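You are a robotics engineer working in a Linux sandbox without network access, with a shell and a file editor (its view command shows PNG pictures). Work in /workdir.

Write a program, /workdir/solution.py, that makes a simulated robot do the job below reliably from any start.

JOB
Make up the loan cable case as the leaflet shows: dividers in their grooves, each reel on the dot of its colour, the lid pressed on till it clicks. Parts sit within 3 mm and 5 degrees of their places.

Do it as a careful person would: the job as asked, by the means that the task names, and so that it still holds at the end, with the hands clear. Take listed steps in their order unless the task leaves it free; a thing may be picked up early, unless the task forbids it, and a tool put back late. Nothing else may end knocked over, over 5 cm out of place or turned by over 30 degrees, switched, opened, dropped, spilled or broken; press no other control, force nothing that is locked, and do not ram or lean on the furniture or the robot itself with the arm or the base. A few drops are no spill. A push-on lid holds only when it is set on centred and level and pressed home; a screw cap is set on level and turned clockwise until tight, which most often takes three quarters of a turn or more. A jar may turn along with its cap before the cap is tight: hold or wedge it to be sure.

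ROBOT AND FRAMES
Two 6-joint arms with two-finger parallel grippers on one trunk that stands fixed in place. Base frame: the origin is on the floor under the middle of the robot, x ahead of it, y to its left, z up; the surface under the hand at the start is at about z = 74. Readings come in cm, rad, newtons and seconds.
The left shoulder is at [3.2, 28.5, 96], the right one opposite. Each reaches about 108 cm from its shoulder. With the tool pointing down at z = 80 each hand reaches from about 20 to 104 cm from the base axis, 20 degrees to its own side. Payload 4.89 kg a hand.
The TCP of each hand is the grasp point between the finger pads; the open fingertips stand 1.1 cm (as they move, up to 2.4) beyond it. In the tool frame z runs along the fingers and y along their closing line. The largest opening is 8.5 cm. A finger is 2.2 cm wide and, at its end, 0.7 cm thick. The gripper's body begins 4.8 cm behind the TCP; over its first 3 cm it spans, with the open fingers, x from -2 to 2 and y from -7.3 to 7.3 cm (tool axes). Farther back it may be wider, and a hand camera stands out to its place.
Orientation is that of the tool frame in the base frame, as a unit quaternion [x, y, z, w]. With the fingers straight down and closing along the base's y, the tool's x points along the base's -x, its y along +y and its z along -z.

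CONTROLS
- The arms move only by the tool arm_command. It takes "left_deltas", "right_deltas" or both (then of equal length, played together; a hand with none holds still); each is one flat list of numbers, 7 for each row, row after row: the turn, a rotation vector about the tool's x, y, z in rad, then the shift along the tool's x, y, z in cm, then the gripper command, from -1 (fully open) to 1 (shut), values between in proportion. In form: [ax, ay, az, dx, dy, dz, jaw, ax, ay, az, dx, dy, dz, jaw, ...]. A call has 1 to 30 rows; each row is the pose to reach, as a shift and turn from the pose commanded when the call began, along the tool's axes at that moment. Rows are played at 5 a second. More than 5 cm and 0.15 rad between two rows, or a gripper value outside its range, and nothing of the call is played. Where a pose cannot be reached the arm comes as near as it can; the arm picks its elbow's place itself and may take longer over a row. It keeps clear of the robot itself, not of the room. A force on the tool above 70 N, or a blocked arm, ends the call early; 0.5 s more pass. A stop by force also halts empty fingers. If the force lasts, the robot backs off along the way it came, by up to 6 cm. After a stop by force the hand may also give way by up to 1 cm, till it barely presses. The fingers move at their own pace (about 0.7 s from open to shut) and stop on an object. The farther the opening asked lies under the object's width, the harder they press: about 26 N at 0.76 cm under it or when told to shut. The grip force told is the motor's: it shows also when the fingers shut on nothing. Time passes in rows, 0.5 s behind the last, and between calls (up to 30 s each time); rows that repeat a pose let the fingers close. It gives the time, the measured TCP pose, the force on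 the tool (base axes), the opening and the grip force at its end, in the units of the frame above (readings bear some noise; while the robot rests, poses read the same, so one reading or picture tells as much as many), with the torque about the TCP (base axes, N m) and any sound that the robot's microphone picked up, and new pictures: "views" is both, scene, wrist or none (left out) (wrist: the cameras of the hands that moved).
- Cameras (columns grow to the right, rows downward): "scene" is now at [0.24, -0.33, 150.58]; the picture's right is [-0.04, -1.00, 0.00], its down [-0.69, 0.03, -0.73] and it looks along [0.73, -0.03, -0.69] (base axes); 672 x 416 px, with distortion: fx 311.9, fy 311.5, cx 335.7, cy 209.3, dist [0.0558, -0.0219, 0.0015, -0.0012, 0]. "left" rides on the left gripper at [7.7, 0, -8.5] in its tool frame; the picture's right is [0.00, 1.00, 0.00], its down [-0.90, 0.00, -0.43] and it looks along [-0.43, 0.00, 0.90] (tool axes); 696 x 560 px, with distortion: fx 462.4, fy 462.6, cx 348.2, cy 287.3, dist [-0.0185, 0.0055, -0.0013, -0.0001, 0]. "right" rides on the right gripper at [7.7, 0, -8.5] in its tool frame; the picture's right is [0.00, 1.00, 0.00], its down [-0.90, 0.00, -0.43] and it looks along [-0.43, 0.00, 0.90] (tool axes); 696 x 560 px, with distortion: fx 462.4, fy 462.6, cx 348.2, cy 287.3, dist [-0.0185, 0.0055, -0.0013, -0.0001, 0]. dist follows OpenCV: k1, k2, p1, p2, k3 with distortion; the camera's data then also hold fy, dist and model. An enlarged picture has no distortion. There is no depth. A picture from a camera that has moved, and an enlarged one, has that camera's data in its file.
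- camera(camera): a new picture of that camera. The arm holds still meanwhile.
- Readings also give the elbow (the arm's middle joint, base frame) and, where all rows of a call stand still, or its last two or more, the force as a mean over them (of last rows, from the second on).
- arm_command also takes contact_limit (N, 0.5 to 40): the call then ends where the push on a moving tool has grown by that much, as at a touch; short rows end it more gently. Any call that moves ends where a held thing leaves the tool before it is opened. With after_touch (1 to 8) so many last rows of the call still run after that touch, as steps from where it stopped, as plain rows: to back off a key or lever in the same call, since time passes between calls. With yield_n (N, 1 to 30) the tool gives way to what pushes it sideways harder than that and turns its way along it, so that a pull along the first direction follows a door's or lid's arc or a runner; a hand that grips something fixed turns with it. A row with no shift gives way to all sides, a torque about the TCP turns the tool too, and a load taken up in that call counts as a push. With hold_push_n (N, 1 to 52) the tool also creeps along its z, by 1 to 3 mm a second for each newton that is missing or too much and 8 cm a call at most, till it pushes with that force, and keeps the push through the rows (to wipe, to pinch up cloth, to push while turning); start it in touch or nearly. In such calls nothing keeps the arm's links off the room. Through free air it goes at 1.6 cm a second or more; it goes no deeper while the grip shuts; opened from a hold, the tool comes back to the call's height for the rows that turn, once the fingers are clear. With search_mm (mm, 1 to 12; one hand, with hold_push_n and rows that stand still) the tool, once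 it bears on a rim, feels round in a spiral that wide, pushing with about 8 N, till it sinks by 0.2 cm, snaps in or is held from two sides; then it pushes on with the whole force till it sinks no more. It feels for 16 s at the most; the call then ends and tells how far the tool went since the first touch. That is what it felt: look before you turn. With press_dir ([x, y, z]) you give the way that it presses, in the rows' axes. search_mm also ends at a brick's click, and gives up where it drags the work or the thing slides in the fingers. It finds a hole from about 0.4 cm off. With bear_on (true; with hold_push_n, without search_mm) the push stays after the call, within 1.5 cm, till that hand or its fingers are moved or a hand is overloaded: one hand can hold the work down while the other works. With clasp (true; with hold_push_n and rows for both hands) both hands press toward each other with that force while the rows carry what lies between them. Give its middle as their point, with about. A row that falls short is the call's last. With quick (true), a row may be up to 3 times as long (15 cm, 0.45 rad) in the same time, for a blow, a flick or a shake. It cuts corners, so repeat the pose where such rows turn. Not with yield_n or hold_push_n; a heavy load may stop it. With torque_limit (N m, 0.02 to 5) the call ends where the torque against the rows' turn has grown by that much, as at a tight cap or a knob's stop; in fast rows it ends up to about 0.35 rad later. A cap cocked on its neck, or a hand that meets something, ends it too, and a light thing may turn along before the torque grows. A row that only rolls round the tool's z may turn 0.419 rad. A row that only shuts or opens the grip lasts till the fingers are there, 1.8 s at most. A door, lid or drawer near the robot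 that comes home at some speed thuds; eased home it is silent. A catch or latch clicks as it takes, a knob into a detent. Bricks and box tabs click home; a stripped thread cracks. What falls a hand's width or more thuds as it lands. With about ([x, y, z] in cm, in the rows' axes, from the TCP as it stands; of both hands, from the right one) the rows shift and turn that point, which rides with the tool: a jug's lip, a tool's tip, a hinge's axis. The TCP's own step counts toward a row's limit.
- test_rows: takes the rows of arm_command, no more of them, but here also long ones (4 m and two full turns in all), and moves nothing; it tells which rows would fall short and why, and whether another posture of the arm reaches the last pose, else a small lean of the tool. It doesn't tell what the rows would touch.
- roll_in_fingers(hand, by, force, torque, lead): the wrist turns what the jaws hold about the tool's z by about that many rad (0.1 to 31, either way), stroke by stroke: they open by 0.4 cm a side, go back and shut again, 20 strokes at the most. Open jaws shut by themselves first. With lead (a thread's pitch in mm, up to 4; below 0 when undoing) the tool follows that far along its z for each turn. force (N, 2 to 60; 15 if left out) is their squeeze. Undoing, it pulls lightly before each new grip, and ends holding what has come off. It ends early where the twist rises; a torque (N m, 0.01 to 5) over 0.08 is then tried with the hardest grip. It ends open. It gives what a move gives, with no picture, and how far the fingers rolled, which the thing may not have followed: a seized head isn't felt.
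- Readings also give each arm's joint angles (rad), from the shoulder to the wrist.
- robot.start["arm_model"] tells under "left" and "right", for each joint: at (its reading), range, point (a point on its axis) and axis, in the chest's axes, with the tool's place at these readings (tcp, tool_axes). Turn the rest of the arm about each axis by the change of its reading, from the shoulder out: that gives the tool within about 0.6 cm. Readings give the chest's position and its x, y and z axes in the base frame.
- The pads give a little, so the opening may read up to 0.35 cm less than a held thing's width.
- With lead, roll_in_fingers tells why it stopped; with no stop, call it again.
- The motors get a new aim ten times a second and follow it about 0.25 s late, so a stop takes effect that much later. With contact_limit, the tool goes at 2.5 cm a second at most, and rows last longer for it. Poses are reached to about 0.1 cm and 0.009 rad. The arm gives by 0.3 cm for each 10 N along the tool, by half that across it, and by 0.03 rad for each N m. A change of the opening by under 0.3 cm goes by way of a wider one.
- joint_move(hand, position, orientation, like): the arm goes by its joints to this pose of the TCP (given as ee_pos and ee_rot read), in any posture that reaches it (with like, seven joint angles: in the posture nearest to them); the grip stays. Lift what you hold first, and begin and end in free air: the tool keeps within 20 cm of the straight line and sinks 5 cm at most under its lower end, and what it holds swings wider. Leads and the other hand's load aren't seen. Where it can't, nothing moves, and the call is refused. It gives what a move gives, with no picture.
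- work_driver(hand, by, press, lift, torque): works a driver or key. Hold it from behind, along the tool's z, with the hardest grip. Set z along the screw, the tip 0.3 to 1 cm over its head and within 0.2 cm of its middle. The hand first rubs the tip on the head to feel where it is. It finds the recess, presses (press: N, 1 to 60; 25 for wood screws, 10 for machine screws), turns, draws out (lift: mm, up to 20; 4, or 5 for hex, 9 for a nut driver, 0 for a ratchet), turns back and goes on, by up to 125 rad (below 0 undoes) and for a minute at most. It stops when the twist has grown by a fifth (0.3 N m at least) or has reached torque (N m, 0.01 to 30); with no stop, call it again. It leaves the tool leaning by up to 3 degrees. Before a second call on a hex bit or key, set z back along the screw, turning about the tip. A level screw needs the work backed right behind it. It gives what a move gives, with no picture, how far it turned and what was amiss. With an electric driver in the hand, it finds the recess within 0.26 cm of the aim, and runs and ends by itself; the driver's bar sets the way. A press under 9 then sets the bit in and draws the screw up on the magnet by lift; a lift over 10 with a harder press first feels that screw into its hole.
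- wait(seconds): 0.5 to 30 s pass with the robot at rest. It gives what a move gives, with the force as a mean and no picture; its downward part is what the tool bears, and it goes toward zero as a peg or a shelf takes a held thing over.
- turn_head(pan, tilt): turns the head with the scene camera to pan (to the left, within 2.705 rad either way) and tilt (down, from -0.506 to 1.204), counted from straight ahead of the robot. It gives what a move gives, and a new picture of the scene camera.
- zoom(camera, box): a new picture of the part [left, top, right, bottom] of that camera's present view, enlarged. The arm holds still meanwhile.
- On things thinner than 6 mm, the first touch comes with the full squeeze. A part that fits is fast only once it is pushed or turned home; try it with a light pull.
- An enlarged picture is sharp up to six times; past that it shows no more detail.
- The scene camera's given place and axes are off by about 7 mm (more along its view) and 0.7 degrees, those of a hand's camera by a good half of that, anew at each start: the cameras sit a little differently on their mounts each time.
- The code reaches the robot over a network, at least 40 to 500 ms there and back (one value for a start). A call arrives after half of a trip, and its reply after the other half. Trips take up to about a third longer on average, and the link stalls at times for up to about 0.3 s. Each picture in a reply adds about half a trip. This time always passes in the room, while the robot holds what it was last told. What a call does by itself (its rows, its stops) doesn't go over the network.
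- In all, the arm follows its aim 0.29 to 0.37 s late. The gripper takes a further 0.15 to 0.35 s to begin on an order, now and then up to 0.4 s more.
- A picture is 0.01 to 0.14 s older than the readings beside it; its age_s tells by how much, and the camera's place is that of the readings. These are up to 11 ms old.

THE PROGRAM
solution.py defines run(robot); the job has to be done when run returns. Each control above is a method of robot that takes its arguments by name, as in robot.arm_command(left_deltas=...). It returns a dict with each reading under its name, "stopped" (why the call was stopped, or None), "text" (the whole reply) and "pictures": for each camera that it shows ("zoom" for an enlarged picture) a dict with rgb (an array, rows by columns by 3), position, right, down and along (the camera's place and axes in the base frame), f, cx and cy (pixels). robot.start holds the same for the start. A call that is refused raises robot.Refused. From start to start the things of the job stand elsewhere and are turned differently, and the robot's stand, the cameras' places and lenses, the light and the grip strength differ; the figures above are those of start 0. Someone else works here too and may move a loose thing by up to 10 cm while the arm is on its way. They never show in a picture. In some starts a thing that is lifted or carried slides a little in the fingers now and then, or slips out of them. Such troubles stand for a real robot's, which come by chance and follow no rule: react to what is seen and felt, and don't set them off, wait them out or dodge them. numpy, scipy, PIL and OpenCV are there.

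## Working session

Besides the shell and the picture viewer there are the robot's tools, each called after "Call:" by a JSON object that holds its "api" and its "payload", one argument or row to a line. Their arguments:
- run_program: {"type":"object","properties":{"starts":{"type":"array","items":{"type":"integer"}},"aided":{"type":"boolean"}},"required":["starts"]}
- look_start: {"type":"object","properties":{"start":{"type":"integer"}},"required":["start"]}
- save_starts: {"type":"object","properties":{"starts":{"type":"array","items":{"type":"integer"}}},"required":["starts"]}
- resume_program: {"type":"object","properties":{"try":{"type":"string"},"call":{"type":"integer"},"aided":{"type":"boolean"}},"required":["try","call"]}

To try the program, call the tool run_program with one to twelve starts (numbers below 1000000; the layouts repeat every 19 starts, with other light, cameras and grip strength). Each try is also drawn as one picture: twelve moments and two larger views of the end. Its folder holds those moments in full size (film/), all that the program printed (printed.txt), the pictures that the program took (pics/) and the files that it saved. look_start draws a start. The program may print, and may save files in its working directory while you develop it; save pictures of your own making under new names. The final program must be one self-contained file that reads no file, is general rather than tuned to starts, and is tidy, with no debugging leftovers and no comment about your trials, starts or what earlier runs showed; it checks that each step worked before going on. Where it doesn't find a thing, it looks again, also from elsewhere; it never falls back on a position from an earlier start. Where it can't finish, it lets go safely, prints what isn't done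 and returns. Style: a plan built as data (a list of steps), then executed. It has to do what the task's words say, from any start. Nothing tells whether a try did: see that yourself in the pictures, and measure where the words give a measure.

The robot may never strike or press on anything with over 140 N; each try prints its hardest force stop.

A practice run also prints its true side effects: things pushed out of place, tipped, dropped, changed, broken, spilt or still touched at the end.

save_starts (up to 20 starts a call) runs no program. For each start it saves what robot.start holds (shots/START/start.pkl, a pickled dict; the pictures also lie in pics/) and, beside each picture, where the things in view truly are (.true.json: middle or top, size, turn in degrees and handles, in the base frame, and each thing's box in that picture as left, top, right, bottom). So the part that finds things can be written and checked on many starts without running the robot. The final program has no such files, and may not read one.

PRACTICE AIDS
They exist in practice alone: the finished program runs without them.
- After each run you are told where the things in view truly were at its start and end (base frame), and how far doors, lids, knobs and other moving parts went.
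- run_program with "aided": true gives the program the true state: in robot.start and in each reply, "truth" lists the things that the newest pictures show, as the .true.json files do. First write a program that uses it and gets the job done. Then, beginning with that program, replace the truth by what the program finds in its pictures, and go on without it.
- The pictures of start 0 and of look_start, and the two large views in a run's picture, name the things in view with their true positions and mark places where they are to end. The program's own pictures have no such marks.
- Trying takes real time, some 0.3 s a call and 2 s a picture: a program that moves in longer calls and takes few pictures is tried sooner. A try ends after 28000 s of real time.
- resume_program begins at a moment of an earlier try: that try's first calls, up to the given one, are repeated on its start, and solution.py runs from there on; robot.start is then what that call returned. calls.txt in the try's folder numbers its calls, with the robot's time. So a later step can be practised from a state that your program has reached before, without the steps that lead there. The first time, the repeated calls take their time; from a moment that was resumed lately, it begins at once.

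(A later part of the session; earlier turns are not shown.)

```bash
cd /workdir/dev; ls; wc -l a_core.py b_arm.py c_job.py; cat b_arm.py
```

```text
a_core.py
b_arm.py
bak
base.py
build.sh
c_job.py
col.py
col2.py
e2.py
e3.py
e4.py
e5.py
ed.py
final_err.py
flush.py
m1.pkl
m1.py
m2.py
m3.py
m4.py
mk_resume.py
mont.py
mounts.pkl
old_a_core.py
p.sh
story.py
sumry.py
t_a.py
t_at.py
t_c.py
t_c2.py
t_cal.py
t_d.py
t_dim.py
t_g.py
t_g2.py
t_g3.py
t_l2.py
t_lid.py
t_m.py
t_marg.py
t_marks.py
t_mask.py
t_one.py
t_r.py
t_reel.py
t_s.py
t_search.py
t_spin.py
t_w.py
t_w2.py
t_wall.py
t_wall2.py
t_white.py
t_z.py
tl.py
vis0.py
x_drop.py
x_flush.py
x_resume.py
z_dev.py
  781 a_core.py
  233 b_arm.py
  613 c_job.py
 1627 total


# ---------------------------------------------------------------- arms

FULL_OPENING = 8.5
CAMERA_SLOPE = 25.5
MOUNT = pose((7.69, 0, -8.45)) @ turn(Z, 90) @ turn(X, -CAMERA_SLOPE)
# The leaflet stands at the back of the table; the hands pass this x only to fetch what lies beyond it.
BACK = 100
# A wall runs beside the table; the middles of the arms' links stay within this y.
SIDE = 64
UPPER_ARM, FOREARM, LINK_RADIUS = 42.5, 39.2, 6.5

Posture = namedtuple("Posture", "heading roll joints reachable")


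class Mishap(Exception):
    """Something did not go as planned; the step may be tried again."""


def hand_turn(yaw, pitch=0):
    """Fingers down, with the camera looking towards `yaw`; a pitch below zero leans the fingers that way."""
    return turn(Z, yaw) @ turn(Y, 180 + pitch)


def yaw_and_lean(tool):
    """Split a tool's orientation into a yaw and a rotation vector that leans it."""
    level = turn(unit(np.cross(tool[:3, 2], -Z)), angle(tool[:3, 2], -Z)) @ tool
    yaw = bearing(-level[:3, 0])
    return yaw, rotvec(inv(hand_turn(yaw)) @ tool)


def withdrawn(tool, distance):
    return tool @ pose((0, 0, -distance))


class Arm:
    """One arm: what it can reach, where it is commanded to be (`aim`) and where it is (`hand`)."""

    def __init__(self, robot, side):
        self.robot, self.side, self.sign = robot, side, 1 if side == "left" else -1
        self.shoulder = np.array([6, 42 * self.sign, 96])
        self.home = moved(hand_turn(0), (58, 38 * self.sign, 98))
        self.hand, self.other = Thing("hand", None), None
        self.load, self.grasp, self.source, self.setbacks = None, None, None, 0
        self.mount, self.balance, self.opening = MOUNT, None, FULL_OPENING
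        self.read(robot.start)
        self.aim = self.hand.pose

    def read(self, reply):
        side = self.side
        self.width, self.force, self.text = reply[f"{side}_gripper_width"], reply[f"{side}_ft_force"], reply["text"]
        self.hand.shape = hand_shape(round(self.width, 1))
        self.hand.pose = pose(reply[f"{side}_ee_pos"], Rotation.from_quat(reply[f"{side}_ee_rot"]).as_matrix())

    def parked(self):
        return close(self.aim, self.home, 1, 3)

    def holds(self):
        return self.width > self.grasp.width - min(0.5, self.grasp.width / 2)

    def bodies(self, tool):
        """The hand and its load with the tool at this pose."""
        return [self.hand.at(tool)] + ([self.load.at(tool @ self.load.local)] if self.load else [])

    def extent(self, tools):
        """Lowest z and greatest x of the hand and its load, for each of these tool poses."""
        points = np.vstack([apply(body.pose, body.shape.skin) for body in self.bodies(SAME)]).T
        return ((tools[..., 2, :3] @ points).min(-1) + tools[..., 2, 3],
                (tools[..., 0, :3] @ points).max(-1) + tools[..., 0, 3])

    def posture(self, tools):
        """How the arm stands with its tool at each of these poses."""
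        x, y, z, at = np.moveaxis(np.asarray(tools)[..., :3, :], -1, 0)
        wrist = at - 24.2 * z
        dx, dy, _ = np.moveaxis(wrist - self.shoulder, -1, 0)
        heading = np.arctan2(dy, dx) + self.sign * np.arcsin(13.4 / np.maximum(np.hypot(dx, dy), 14))
        ahead = np.stack([np.cos(heading), np.sin(heading), 0 * heading], -1)
        link = np.cross(z, np.cross(Z, ahead))
        knuckle = wrist - 10 * unit(link)
        out, up = ((knuckle - self.shoulder) * ahead).sum(-1), knuckle[..., 2] - self.shoulder[2]
        roll = np.degrees(np.arctan2((y * link).sum(-1), -(x * link).sum(-1)))
        span = np.clip(np.hypot(out, up), 10, 81)
        lift = np.arctan2(up, out) + np.arccos((span ** 2 + UPPER_ARM ** 2 - FOREARM ** 2) / (2 * span * UPPER_ARM))
        elbow, forearm_end = (self.shoulder + a[..., None] * ahead + b[..., None] * Z
                              for a, b in ((UPPER_ARM * np.cos(lift), UPPER_ARM * np.sin(lift)), (out, up)))
        joints = np.array([elbow, forearm_end, knuckle, wrist, at - 16 * z])
        reachable = ((out > 22) & (span < 80.8) & (abs(roll) < 168) & (norm(link, axis=-1) > 0.45)
                     & (joints[:-1, ..., 2].min(0) > TABLE + 12) & (abs(joints[..., 1]).max(0) < SIDE))
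        return Posture(np.degrees(heading), roll, joints, reachable)

    def reaches(self, *tools):
        return self.posture(tools).reachable.all()

    def outline(self, tool):
        """Points along the middle of the arm's links, and points on the hand."""
        joints = self.posture(tool).joints
        return np.linspace(joints[:-1], joints[1:], 8).reshape(-1, 3), apply(tool, self.hand.shape.skin[::12])

    def apart(self, tool, other_tool, margin):
        """Whether the arms keep clear of each other with their tools at these poses."""
        (links, hand), (other_links, other_hand) = self.outline(tool), self.other.outline(other_tool)
        return (cdist(links, other_links).min() > 2 * LINK_RADIUS + margin
                and min(cdist(links, other_hand).min(), cdist(hand, other_links).min()) > LINK_RADIUS + margin
                and clearance(self.bodies(tool), self.other.bodies(other_tool), margin) >= margin)

    def line(self, start, end, stride):
        """Poses from `start` straight to `end`, turning about the vertical the way that the wrist can."""
        (yaw, lean), (end_yaw, end_lean) = yaw_and_lean(start), yaw_and_lean(end)
        posture = self.posture([start, end])
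        sweep = np.diff(posture.heading - posture.roll)[0]
        sweep += wrap(end_yaw - yaw - sweep)
        shift = end[:3, 3] - start[:3, 3]
        count = int(max(norm(shift) / stride, (np.radians(abs(sweep)) + norm(end_lean - lean)) / 0.12)) + 1
        return np.array([moved(hand_turn(yaw + t * sweep) @ nudge(np.r_[0, 0, 0, lean + t * (end_lean - lean)]),
                               start[:3, 3] + t * shift) for t in np.linspace(0, 1, count + 1)])

    def route(self, goal, floor, margin):
        """A way to the goal that rises till all is above `floor`, crosses and comes down; None if there is none."""
        stride = 2.5 if self.load else 4
        back = max(BACK, *self.extent(np.array([self.aim, goal]))[1]) + 0.5
        inward = unit((self.shoulder - (self.aim[:3, 3] + goal[:3, 3]) / 2) * (1, 1, 0))
        for detour in (0, 7, 14, 24):
            corners = [self.aim, goal]
            if detour:
                turning_place = (self.aim[:3, 3] + goal[:3, 3]) / 2 + detour * inward
                corners[1:1] = [pose(turning_place, corner[:3, :3]) for corner in corners]
            across = np.concatenate([self.line(a, b, stride)[:-1] for a, b in zip(corners, corners[1:])] + [[goal]])
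            lowest, farthest = self.extent(across)
            across[:, 2, 3] += np.maximum(floor - lowest, 0)
            posture = self.posture(across)
            if (posture.reachable[1:].all() and abs(np.diff(posture.roll)).max() < 60 and farthest.max() < back
                    and all(self.apart(tool, self.other.aim, margin) for tool in across[1:])):
                rise, descent = self.line(self.aim, across[0], 1.5), self.line(across[-1], goal, 1.5)
                return np.concatenate([rise[1:], across[1:], descent[1:]])
        return None

    def play(self, path, pressing=False, **limits):
        """Follow these poses. Tells whether a touch ended the move; any other stop is a mishap."""
        for rows in np.array_split(np.array(path), (len(path) + 23) // 24):
            jaw = 1 - 2 * self.opening / FULL_OPENING
            deltas = [float(n) for row in inv(self.aim) @ rows for n in (*rotvec(row), *row[:3, 3], jaw)]
            reply = self.robot.arm_command(**{f"{self.side}_deltas": deltas}, **limits)
            self.read(reply)
            start, self.aim, stop = self.aim, rows[-1], reply["stopped"]
            NOTE("play", self, len(rows), limits, stop)  # DEV
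            if stop and "row's line" in stop:
                way = unit(self.aim[:3, 3] - start[:3, 3])
                self.aim = moved(self.aim, way * (way @ (self.hand.pose[:3, 3] - self.aim[:3, 3])))
                return True
            if stop or "out of reach" in self.text or not (pressing or close(self.aim, self.hand.pose, 1.2, 4)):
                self.aim = self.hand.pose
                raise Mishap(f"the {self.side} arm stopped short: {stop or 'it could not follow'}")
        return False

    def slide(self, goal, stride=1.5):
        self.play(self.line(self.aim, goal, stride)[1:])

    def feel(self, goal, force, stride=0.35):
        """Move straight and slowly, without turning. Tells whether a touch ended the move."""
        return self.play(self.line(self.aim, pose(goal[:3, 3], self.aim[:3, :3]), stride)[1:], contact_limit=force)

    def set_fingers(self, opening):
        self.opening = opening
        self.play([self.aim] * 3)

    def settle_at(self, goal):
        """Bring the tool exactly to a pose. Friction leaves the same error each time it comes from the same side."""
        aim = goal
        for _ in range(3):
            outset = moved(aim, (-0.3, 0.5, 1.2)) @ turn(unit(np.ones(3)), 1.2)
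            self.play([*self.line(self.aim, outset, 1)[1:], outset, *self.line(outset, aim, 0.4)[1:], aim, aim])
            error = inv(self.hand.pose) @ goal
            NOTE("settle", error[:3, 3], np.degrees(rotvec(error)))  # DEV
            if close(error, SAME, 0.07, 0.4):
                return
            aim = aim @ nudge(0.9 * np.r_[error[:3, 3], rotvec(error)])


# ---------------------------------------------------------------- grasps

# All in the part's frame: `tool` is the hand once it has shut, `entry` the hand as it comes in.
# A `flush` grasp needs the fingertips right down on what the part lies on.
Grasp = namedtuple("Grasp", "tool entry width opening cost flush")


def grasp(face, tips, yaw, pitch, width, room, cost, skew=0, flush=False):
    """A grasp from above in the frame `face`, with the fingertips' lowest corners down to the point `tips`."""
    corner = np.clip(pitch / 20, -1, 1) * 0.6
    rise = (1.1 - abs(corner)) * abs(np.sin(np.radians(pitch)))
    anchor = face @ pose(np.add(tips, (0, 0, rise))) @ hand_turn(yaw, pitch)
    back = pose((corner, 0, -tip_length(width)))
    return Grasp(anchor @ back, anchor @ turn(X, skew) @ back, width, min(width + room, FULL_OPENING),
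                 cost + abs(pitch) / 8 + abs(skew) / 4, flush)


@cache
def divider_grasps(length):
    """By either long edge, or across the plate's height for one that lies flat."""
    found = []
    spots = [x for x in np.arange(-8.8, 9, 1.1) if abs(x) < length / 2 - 0.9]
    for edge, yaw, x in product((0, 180), (0, 180), spots):
        leans = [(0, 0), (12, 0), (-12, 0), (24, 0), (-24, 0), (45, 0), (-45, 0), (0, 20), (0, -20)]
        for (pitch, skew), (depth, room, extra) in product(leans, ((1.55, 2.1, 0), (0.9, 1.3, 3))):
            found.append(grasp(turn(X, edge), (x, 0, DIVIDER_HEIGHT / 2 - depth), yaw, pitch, DIVIDER_THICKNESS, room,
                               abs(x) / 2 + extra, skew))
        # Only the corners of pitched pads get under the bevelled edge of a plate that lies on something.
        for pitch, skew, depth in (*product((0,), (0, 15, -15), (0.7,)), *product((15, -15, 23, -23), (0,), (0,))):
            found.append(grasp(turn(X, edge + 90), (x, 0, -depth - 0.1), yaw, pitch, DIVIDER_HEIGHT, 1.0,
                               abs(x) / 4 + 6 - depth, skew, flush=not depth))
    return found


@cache
def reel_grasps():
    """By the hub, across the coil, or by the coil's edge."""
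    found = [grasp(SAME, (0, 0, REEL_BODY + 0.15), yaw, pitch, 2 * HUB_RADIUS, 1.6, 0)
             for yaw, pitch in product(range(0, 360, 10), range(-32, 33, 8))]
    for spin, tumble, depth in product(range(0, 360, 30), range(0, 360, 20), (0.6, 1.4)):
        face = pose((0, 0, REEL_BODY / 2)) @ turn(Z, spin) @ turn(Y, tumble)
        found.append(grasp(face, (0, 0, -depth), 0, 0, 2 * REEL_RADIUS, 1.4, 9 - depth))
    for spin, yaw, skew in product(range(0, 360, 15), (90, 270), (0, 15, -15)):
        edge = pose((0, 0, REEL_BODY / 2)) @ turn(Z, spin) @ turn(Y, 90)
        found.append(grasp(edge, (0, 0, 1.7), yaw, 0, REEL_BODY, 1.4, 5, skew))
    return found


@cache
def lid_grasps():
    """By the handle, along it or across it."""
    return [grasp(SAME, (0, 0, LID_TOP + 0.3), yaw, pitch, width, 1.6, cost)
            for yaws, width, cost in (((90, 270), 2 * HANDLE_HALF[0], 0), ((0, 180), 2 * HANDLE_HALF[1], 4))
            for yaw, pitch in product(yaws, range(-32, 33, 8))]
```

```bash
cd /workdir/dev; sed -n 1,420p c_job.py
```

```text
# ---------------------------------------------------------------- parts

# hover: how far above the rim a part waits while it and the case are measured
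# stages: heights above the seat at which it is checked on its way in
# leeway: how far off it may be along its x, y and z (cm) and about them (degrees)
# play: how far it is expected to stray once it is in its seat
Kind = namedtuple("Kind", "symmetries hover stages leeway play stands")
DIVIDER_KIND = Kind((SAME, REVERSED), 1.3, (2.6, 0), (0.6, 0.32, 0.4, 15, 2, 2.5), spread(0.1, (0.2, 0.5, 0.5)), False)
REEL_KIND = Kind((SAME,), 1.3, (0,), (0.23, 0.23, 0.4, 7, 7, 3.3), spread(0.2, (2, 2, 5)), True)
LID_KIND = Kind((SAME, REVERSED), 5, (0.1,), (0.3, 0.3, 0.4, 2, 2, 2), spread(0.2, 1), True)
# Parts are judged by the point that the cameras see best: a divider's top edge, the top of a reel's coil.
DATUM = 1.3 * Z


class Part(Thing):
    """A thing that has a seat in the case."""

    def __init__(self, name, shape, kind, grasps, seat, at=None):
        super().__init__(name, shape, at)
        self.kind, self.grasps, self.seats = kind, grasps, [seat @ symmetry for symmetry in kind.symmetries]
        # how high above its seat it just clears the rim
        self.rim = CASE_HEIGHT - seat[2, 3] - shape.low[2]
        self.misses = []

    def cost_of(self, grasp):
        """A grasp's cost, raised by each miss near it. After two misses with much the same grasp it is given up."""
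        near = [entry for entry in self.misses if norm((entry - grasp.entry)[:3, 3]) < 2]
        alike = sum(close(grasp.entry, entry @ flip, 2, 11) for entry in near for flip in (SAME, REVERSED))
        return grasp.cost + 1.5 * (len(near) + alike) if alike < 2 else np.inf

    def off(self, goal):
        """How far the part is from a pose, as a share of its leeway."""
        error = inv(goal) @ self.pose
        shares = np.r_[apply(error, DATUM) - DATUM, np.degrees(rotvec(error))] / self.kind.leeway
        return max(norm(shares[:2]), *abs(shares))


def make_parts(stand):
    level = FLOOR + DIVIDER_HEIGHT / 2
    dividers = [("long divider", LONG_DIVIDER, LONG, pose((0, 0, level)), 4.5),
                ("first short divider", SHORT_DIVIDER, SHORT, moved(turn(Z, 90), (PITCH / 2, 0, level)), 0),
                ("second short divider", SHORT_DIVIDER, SHORT, moved(turn(Z, 90), (-PITCH / 2, 0, level)), -4.5)]
    parts = [Part(name, shape, DIVIDER_KIND, divider_grasps(length), seat, pose((0, slot, 2.5)))
             for name, shape, length, seat, slot in dividers]
    for part in parts:
        part.host = stand
    parts += [Part(f"{colour} reel", reel_shape(colour), REEL_KIND, reel_grasps(), pose((*cell(colour), FLOOR)))
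              for colour in DOTS]
    parts.append(Part("lid", LID, LID_KIND, lid_grasps(), pose((0, 0, LID_SEAT))))
    return {part.name: part for part in parts}


# ---------------------------------------------------------------- seeing

# places on the table that the cameras sweep when a thing is not where it was
SWEEP = [np.array([x, y, TABLE]) for y in (0, 24, -24, 48, -48) for x in (76, 92)]
# directions to look from: the swing from the arm's own heading, and the slope from the vertical
ABOVE, LOW = ((-45, 25), (45, 25)), ((0, 52),)


class Scene:
    """The arms, the things on the table, and the ways of looking at them."""

    def __init__(self, robot):
        self.robot = robot
        self.arms = left, right = Arm(robot, "left"), Arm(robot, "right")
        left.other, right.other = right, left
        self.case, self.stand = Thing("case", CASE, upright=True), Thing("stand", STAND, upright=True)
        self.parts = make_parts(self.stand)

    def known(self, but=()):
        return [thing for thing in (self.case, self.stand, *self.parts.values()) if thing.known and thing not in but]

    def group(self, thing):
        """A thing with those that ride on it, and all the others."""
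        members = [thing] + [part for part in self.parts.values() if part.host is thing]
        return members, self.known(but=members)

    def lying(self, but=()):
        return self.known(but=[*but, *(arm.load for arm in self.arms)])

    def way(self, arm, goal, margin=3):
        floor = 1 + max([TABLE + CASE_HEIGHT] + [thing.heights().max() for thing in self.lying()])
        return arm.route(goal, floor, margin)

    def travel(self, arm, goal, opening=None, margin=3):
        path = self.way(arm, goal, margin)
        if path is None and goal is not arm.home and not arm.other.load:
            self.park(arm.other)
            path = self.way(arm, goal, margin)
        if path is None:
            raise Mishap(f"the {arm.side} arm finds no way")
        arm.opening = arm.opening if opening is None else opening
        arm.play(path)
        # Commands are relative, so the pose that they count from would drift if it were never read afresh.
        arm.aim = arm.hand.pose

    def park(self, arm):
        if not arm.parked():
            self.travel(arm, arm.home, FULL_OPENING, margin=0)

    def look(self, *arms):
        """A view from each of these arms' cameras, once the arms have come to rest."""
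        reply = self.robot.wait(seconds=0.6)
        for arm in self.arms:
            arm.read(reply)
        hands = [arm.hand.at(arm.hand.pose) for arm in self.arms]
        return [View(self.robot.camera(camera=arm.side)["pictures"][arm.side], arm.hand.pose, arm.mount, hands,
                     arm.balance) for arm in arms]

    def viewpoints(self, arm, target, headings, slope, distance):
        """Tool poses for seeing the target, the nearest to what is asked first. No two calls give quite the same."""
        headings, slope = np.add(headings, RANDOM.uniform(-6, 6)), slope + RANDOM.uniform(-2, 2)
        options = product(headings, (0, 15, -15, 30, -30, 50, -50), (0, 8, 16, 26, -10), (0, 6, 13))
        for heading, swing, tip, extra in sorted(options, key=lambda o: abs(o[1]) / 2 + abs(o[2]) + o[3]):
            tool = hand_turn(heading + swing, CAMERA_SLOPE - slope - tip)
            tool = moved(tool, target - apply(tool @ MOUNT, (distance + extra) * np.array([0, -0.1, 1])))
            lowest, farthest = arm.extent(tool)
            if arm.reaches(tool) and farthest < BACK and lowest > TABLE + 7 and arm.apart(tool, arm.other.aim, 4):
                yield tool

    def take_viewpoint(self, arm, tools):
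        """Go to the first of these poses that there is a way to. Tells whether there was one."""
        tool = next((tool for tool in islice(tools, 20) if self.way(arm, tool) is not None), None)
        if tool is not None:
            self.travel(arm, tool, FULL_OPENING)
        return tool is not None

    def free_arm(self, target):
        return min((arm for arm in self.arms if not arm.load), key=lambda arm: norm(arm.shoulder - target))

    def look_at(self, target, distance, directions=ABOVE, arm=None):
        """Views of a place out of several directions."""
        arm, views = arm or self.free_arm(target), []
        if not arm.other.load:
            self.park(arm.other)
        for swing, slope in directions:
            heading = bearing(target - arm.shoulder) + swing * arm.sign
            if self.take_viewpoint(arm, self.viewpoints(arm, target, [heading], slope, distance)):
                views += self.look(arm)
        return views

    def track(self, thing, views, freedom=None):
        """Measure a thing where it is believed to be. Tells whether it is there."""
        members, others = self.group(thing)
        if freedom is None and thing.host is self.case:
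            freedom = thing.kind.play
        return bool(views) and thing.known and measure(members, views, others, freedom) > 0

    def locate(self, thing, views):
        """Measure a thing in these views, searching them unless it is in a fixed place. Tells whether it is there."""
        if not views:
            return False
        if (thing.host or thing.upright) and self.track(thing, views):
            return True
        thing.ride(None)
        members, others = self.group(thing)
        return search(members, views, others)

    def find(self, thing):
        """Measure a thing from near by. If it is not there, look round that place and then over the whole table."""
        last = thing.middle * (1, 1, 0) + (0, 0, TABLE + 1.5) if thing.known else SWEEP[0]
        wider = [last] * thing.known + sorted(SWEEP, key=lambda place: norm(place - last))
        if thing.known and self.look_closely(thing):
            return
        for place in wider * 2:
            views = self.look_at(place, 38, ((-55, 25), (0, 30), (55, 25)))
            if thing.host and self.locate(thing.host, views) and self.look_closely(thing):
                return
            if (thing.known or not thing.host) and self.locate(thing, views) and self.look_closely(thing):
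                return
        raise Unfinished(f"the {thing.name} is nowhere to be seen")

    def look_closely(self, thing):
        for _ in range(3):
            expected, host = thing.middle, thing.host
            target = expected * (1, 1, 0) + (0, 0, min(expected[2], TABLE + 3))
            # A thin plate needs a low view as well, or its height and lean stay uncertain.
            directions = ABOVE + LOW * (thing.shape in (LONG_DIVIDER, SHORT_DIVIDER))
            views = self.look_at(target, 25 if host else 17 + thing.shape.radius, directions)
            if host:
                self.locate(host, views)
            if not self.locate(thing, views):
                return False
            if norm((thing.middle - expected)[:2]) < 3:
                return True
        return False

    def survey(self):
        """Find the case, calibrate both cameras on it, and take a first look at everything else."""
        views = []
        for arm in self.arms:
            self.calibrate(arm)
            views += self.look_at(np.array([84, 23 * arm.sign, TABLE]), 40, ((-40, 25), (30, 25)), arm)
        for thing in (self.stand, *self.parts.values()):
            if not thing.host:
                self.locate(thing, views)
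        if not self.stand.known:
            self.find(self.stand)

    def calibrate(self, arm):
        for place in ([self.case.middle] if self.case.known else []) + SWEEP:
            views = self.look_at(place, 40, ((0, 25),), arm)
            for self.case.pose in candidates([self.case], views, [])[:1]:
                self.case.pose = likely_twins([self.case], views, [])[0]
                if likeness([self.case], views, [])[0] > 0.55:
                    views = self.look_at(self.case.middle, 28, ((-70, 28), (-10, 48), (30, 20), (85, 28)), arm)
                    mount, support = calibrate(views, MOUNT, self.case)
                    NOTE("calibrate", arm.side, support, (inv(MOUNT) @ mount)[:3, 3])  # DEV
                    if support > 0.75 and len(views) > 2:
                        arm.mount, arm.balance = mount, np.median([view.balance for view in views], 0)
                        return
        raise Unfinished("the case is nowhere to be seen")


# ---------------------------------------------------------------- handling

LIFT = 4.6


class Unfinished(Exception):
    """The job cannot go on."""


class Job(Scene):
    """Taking parts up and fitting them into the case."""

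    closed = False

    def seated(self, part, share=1.0):
        if part.kind is LID_KIND:
            return self.closed
        return min(part.off(self.case.pose @ seat) for seat in part.seats) < share

    def hand_fits(self, part, tool, opening, margin):
        """Whether an open hand has room at this pose, and on its way there, among all things but the part."""
        hands = [Thing("hand", hand_shape(round(opening, 1)), withdrawn(tool, back)) for back in (0, 1.5)]
        points = apply(tool, hands[0].shape.skin)
        return (points[:, 2].min() > TABLE + margin and points[:, 0].max() < max(BACK, tool[0, 3] + 6)
                and clearance(hands, self.lying(but=[part]), 0.3) > margin)

    def can_take(self, part, grasp, spare):
        tool = withdrawn(part.pose @ grasp.entry, 0.25 * grasp.flush)
        return self.hand_fits(part, tool, grasp.opening + 2 * spare, 0.08)

    def can_set(self, arm, part, grasp, goal):
        tool = goal @ grasp.tool
        return (arm.reaches(tool, moved(tool, 6 * Z), withdrawn(tool, 4)) and angle(tool[:3, 2], -Z) < 42
                and self.hand_fits(part, tool, grasp.width + 1.3, 0.15))

    def seat_for(self, arm, part, grasp):
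        """The seat that the arm can put the part in with this grasp, if any."""
        options = sorted(part.seats, key=lambda seat: abs(arm.posture(self.case.pose @ seat @ grasp.tool).roll))
        return next((seat for seat in options if self.can_set(arm, part, grasp, self.case.pose @ seat)), None)

    def free_spots(self, arm, part):
        """Places on the table, near the arm, with room for the part."""
        spots = [np.array([x, y * arm.sign, TABLE]) for x, y in product(range(66, 90, 3), range(0, 49, 3))
                 if x - part.shape.radius > 61]
        room = Shape([disc(part.shape.radius + 1, (0, 4), "vague")])
        spots.sort(key=lambda spot: norm(spot - part.middle) + 2 * max(norm(spot - arm.shoulder) - 78, 0))
        return (spot for spot in spots if clearance([Thing("room", room, pose(spot))], self.lying(but=[part])) > 0.5)

    def rest_for(self, arm, part, grasp):
        """A pose on the table in which the part can be let go so that it comes to stand on its base; if any."""
        lean, yaw = angle(grasp.tool[:3, 2], -Z), bearing(self.case.pose[:3, 0])
        if not part.kind.stands or lean > 95:
            return None
        # Held from the side, it is set down on its edge, leaning so far that it sinks onto its base.
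        tipped = turn(unit(np.cross(grasp.tool[:3, 2], -Z)), max(lean - 38, 0))
        tipped = moved(tipped, -part.at(tipped).heights().min() * Z)
        for spot, swing in product(islice(self.free_spots(arm, part), 3), (0, 45, -45, 90, -90, 135, -135, 180)):
            rest = moved(turn(Z, yaw + swing), spot) @ tipped
            if self.can_set(arm, part, grasp, rest):
                return rest
        return None

    def meeting_for(self, arm, part, held):
        """A grasp for the other hand and a pose of the part at which to pass it over, if there are any."""
        giver = Thing("hand", hand_shape(round(held.width + 1.3, 1)), held.tool)
        useful = [g for g in part.grasps if g.tool[2, 2] < -0.8 and not g.flush and np.allclose(g.tool, g.entry)
                  and g.width != 2 * REEL_RADIUS and angle(g.tool[:3, 2], held.tool[:3, 2]) > 55]
        for taken in sorted(useful, key=part.cost_of):
            takers = [Thing("hand", hand_shape(round(taken.opening, 1)), withdrawn(taken.tool, d)) for d in (0, 4)]
            if clearance(takers, [giver], 2) < 1.2:
                continue
            if not part.kind.stands and self.seat_for(arm.other, part, taken) is None:
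                continue
            across = unit(taken.tool[:3, 2] - held.tool[:3, 2]) * arm.sign
            down = unit(np.cross(across, np.cross(taken.tool[:3, 2] + held.tool[:3, 2] + 1e-3, across)))
            axes = inv(pose(part.shape.middle, np.column_stack([np.cross(down, across), across, -down])))
            for height, lean, swing in product((9, 14, 20), (0, -30, -60, 30, -90), (0, 25, -25)):
                meeting = pose((74, 0, TABLE + height)) @ turn(Z, swing) @ turn(Y, lean) @ axes
                ends = [(arm, meeting @ held.tool), (arm.other, meeting @ taken.tool)]
                if all(a.reaches(tool, withdrawn(tool, 8)) and apply(tool, giver.shape.skin)[:, 2].min() > TABLE + 5.5
                       for a, tool in ends):
                    return taken, meeting
        return None

    def choose_grasp(self, part):
        """An arm and a grasp that bring the part to its seat: at once, after a rest, or by way of the other hand."""
        tools = part.pose @ np.array([grasp.entry for grasp in part.grasps])
        costs, options = np.array([part.cost_of(grasp) for grasp in part.grasps]), []
        for arm in self.arms:
            posture = arm.posture(tools)
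            usable = (posture.reachable & (tools[:, 2, 2] < -0.55) & arm.posture(withdrawn(tools, 4)).reachable
                      & arm.posture(moved(tools, 6 * Z)).reachable & np.isfinite(costs))
            extra = abs(posture.roll) / 100 + norm(part.middle - arm.shoulder) / 5 + 6 * (tools[:, 2, 2] > -0.75)
            options += [(costs[i] + extra[i], arm, part.grasps[i]) for i in np.flatnonzero(usable)]
        options.sort(key=lambda option: option[0])
        ways_on = ((self.seat_for, None), (self.rest_for, 60), (self.meeting_for, 30))
        for (way_on, patience), spare in product(ways_on, (0.4, 0)):
            for _, arm, grasp in islice((o for o in options if self.can_take(part, o[2], spare)), patience):
                if way_on(arm, part, grasp) is not None and (
                        not arm.other.parked() or self.way(arm, withdrawn(part.pose @ grasp.entry, 4.5)) is not None):
                    return arm, grasp
        return None

    def drag_free(self, part):
        """Press the fingertips on a part that no hand can grasp, and draw it to where it has more room."""
        arm, obstacles = self.free_arm(part.middle), self.lying(but=[part])
        shifts = [shift for shift in (3.5 * turn(Z, a)[:3, 0] for a in range(0, 360, 20))
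                  if (part.middle + shift)[0] > NEAR_EDGE + 5]
        shifts.sort(key=lambda shift: -sum(clearance([part.at(moved(part.pose, share * shift + 1.5 * Z))], obstacles, 5)
                                           for share in (0.3, 0.6, 1)))
        tools = [moved(hand_turn(yaw), part.middle + (tip_length(0) + 0.2) * Z) for yaw in range(0, 360, 15)]
        for shift, tool in product(shifts[:4], sorted(tools, key=lambda tool: abs(arm.posture(tool).roll))):
            above = moved(tool, (part.heights().max() - part.middle[2] + 1.5) * Z)
            if all(arm.reaches(end, moved(end, 6 * Z)) and self.hand_fits(part, end, 0, 0.1)
                   for end in (tool, moved(tool, shift))):
                self.park(arm.other)
                self.travel(arm, above, 0)
                arm.feel(moved(tool, -0.6 * Z), 2)
                arm.play(arm.line(arm.aim, moved(arm.aim, shift), 0.4)[1:], pressing=True, hold_push_n=5)
                arm.aim = arm.hand.pose
                arm.slide(moved(above, shift))
                return part.misses.clear()
        raise Mishap(f"there is no way to grasp the {part.name}")

    def grip(self, arm, part, grasp):
        """From a little way off, go in and shut the fingers on the part."""
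        tool = part.pose @ grasp.entry
        arm.slide(withdrawn(tool, 2.5))
        touched = arm.feel(withdrawn(tool, -0.35 * grasp.flush), 3)
        if not touched or norm(arm.aim[:3, 3] - tool[:3, 3]) < 0.45:
            if touched:
                arm.slide(withdrawn(arm.aim, 0.08 if grasp.flush else 0.15))
            arm.set_fingers(0)
        if arm.opening or not -min(0.4, grasp.width / 2) < arm.width - grasp.width < 0.35:
            arm.set_fingers(grasp.opening)
            arm.slide(withdrawn(arm.aim, 4))
            raise Mishap(f"the fingers missed the {part.name}")
        # The pads centre the part and square it up, but do not move it along their faces.
        offset = (inv(arm.hand.pose) @ part.pose @ grasp.tool)[:3, 3] * (1, 0, 1)
        part.host, part.local = arm.hand, pose(offset) @ inv(grasp.tool)
        arm.load, arm.grasp, arm.setbacks = part, grasp, 0

    def lay_by(self, arm):
        """A tool pose that holds the load `LIFT` above a free spot on the table."""
        below = np.r_[arm.load.middle[:2], arm.load.heights().min() - LIFT]
        tools = (moved(arm.aim, spot - below) for spot in self.free_spots(arm, arm.load))
        return next((tool for tool in tools if arm.reaches(tool, moved(tool, -LIFT * Z))), arm.aim)

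    def pick(self, part, arm, grasp):
        NOTE("pick", part, arm.side, yaw_and_lean(part.pose @ grasp.entry), grasp.tool[:3, 3], grasp[2:])  # DEV
        part.misses.append(grasp.entry)
        self.park(arm.other)
        self.travel(arm, withdrawn(part.pose @ grasp.entry, 4.5), grasp.opening)
        views, (members, others) = self.look(arm), self.group(part)
        if not self.track(part, views, spread(0.05, 0.3)) and likeness(members, views, others)[0] < 0.85:
            raise Mishap(f"the {part.name} is no longer where it was")
        at_case = clearance([part], [self.case]) < 1
        self.grip(arm, part, grasp)
        arm.source = moved(arm.aim, LIFT * Z)
        arm.slide(arm.source)
        if not arm.holds():
            raise Mishap(f"the {part.name} slipped out")
        if at_case and self.case_has_left(*self.look(arm)):
            self.put_down(arm, arm.source)
            self.find(self.case)
            raise Mishap(f"the {part.name} took the case along")
        if at_case:
            arm.source = self.lay_by(arm)
        part.misses.pop()

    def case_has_left(self, view):
        """Whether the case should be well in this view, and is not."""
        return len(visible_edges(view, *self.group(self.case))[0]) > 100 and not self.track(self.case, [view])

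    def measure_load(self, arm, views):
        """See how the part sits in the fingers now: it may have slid or swung between the pads."""
        part = arm.load
        if not arm.holds():
            raise Mishap(f"the {part.name} slipped out")
        members, others = self.group(part)
        pads = withdrawn(arm.hand.pose, 0.7 - tip_length(arm.width))
        freedom = np.array([0.3, 0.02, 0.3, 0.004, 0.1, 0.004])
        for slips in (product((0, 5, -5), (0,)), product((0, 10, -10, 19, -19, 30, -30), (0, 0.7, -0.7))):
            guesses = [pads @ moved(turn(Y, pitch), shift * X) @ inv(pads) @ part.pose for pitch, shift in slips]
            if best_of(guesses, members, views, others, freedom, pads):
                arm.grasp = arm.grasp._replace(tool=inv(part.local))
                return
        raise Mishap(f"the {part.name} cannot be made out in the fingers")

    def release(self, arm, host=None):
        part = arm.load
        part.ride(host)
        arm.load = None
        arm.set_fingers(min(arm.grasp.width + 1.3, FULL_OPENING))
        arm.slide(withdrawn(arm.aim, 4))

    def post_watcher(self, arm):
        """Put the other hand's camera where it sees the load from the side."""
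        watcher, part = arm.other, arm.load
        own = bearing(part.middle - watcher.shoulder)
        sideways = bearing(arm.aim[:3, 1])
        headings = [h for h in (sideways, sideways + 180) if abs(wrap(h - own)) < 100] + [own] * part.kind.stands
        points = apply(part.local, part.shape.edges[0][::7])
```

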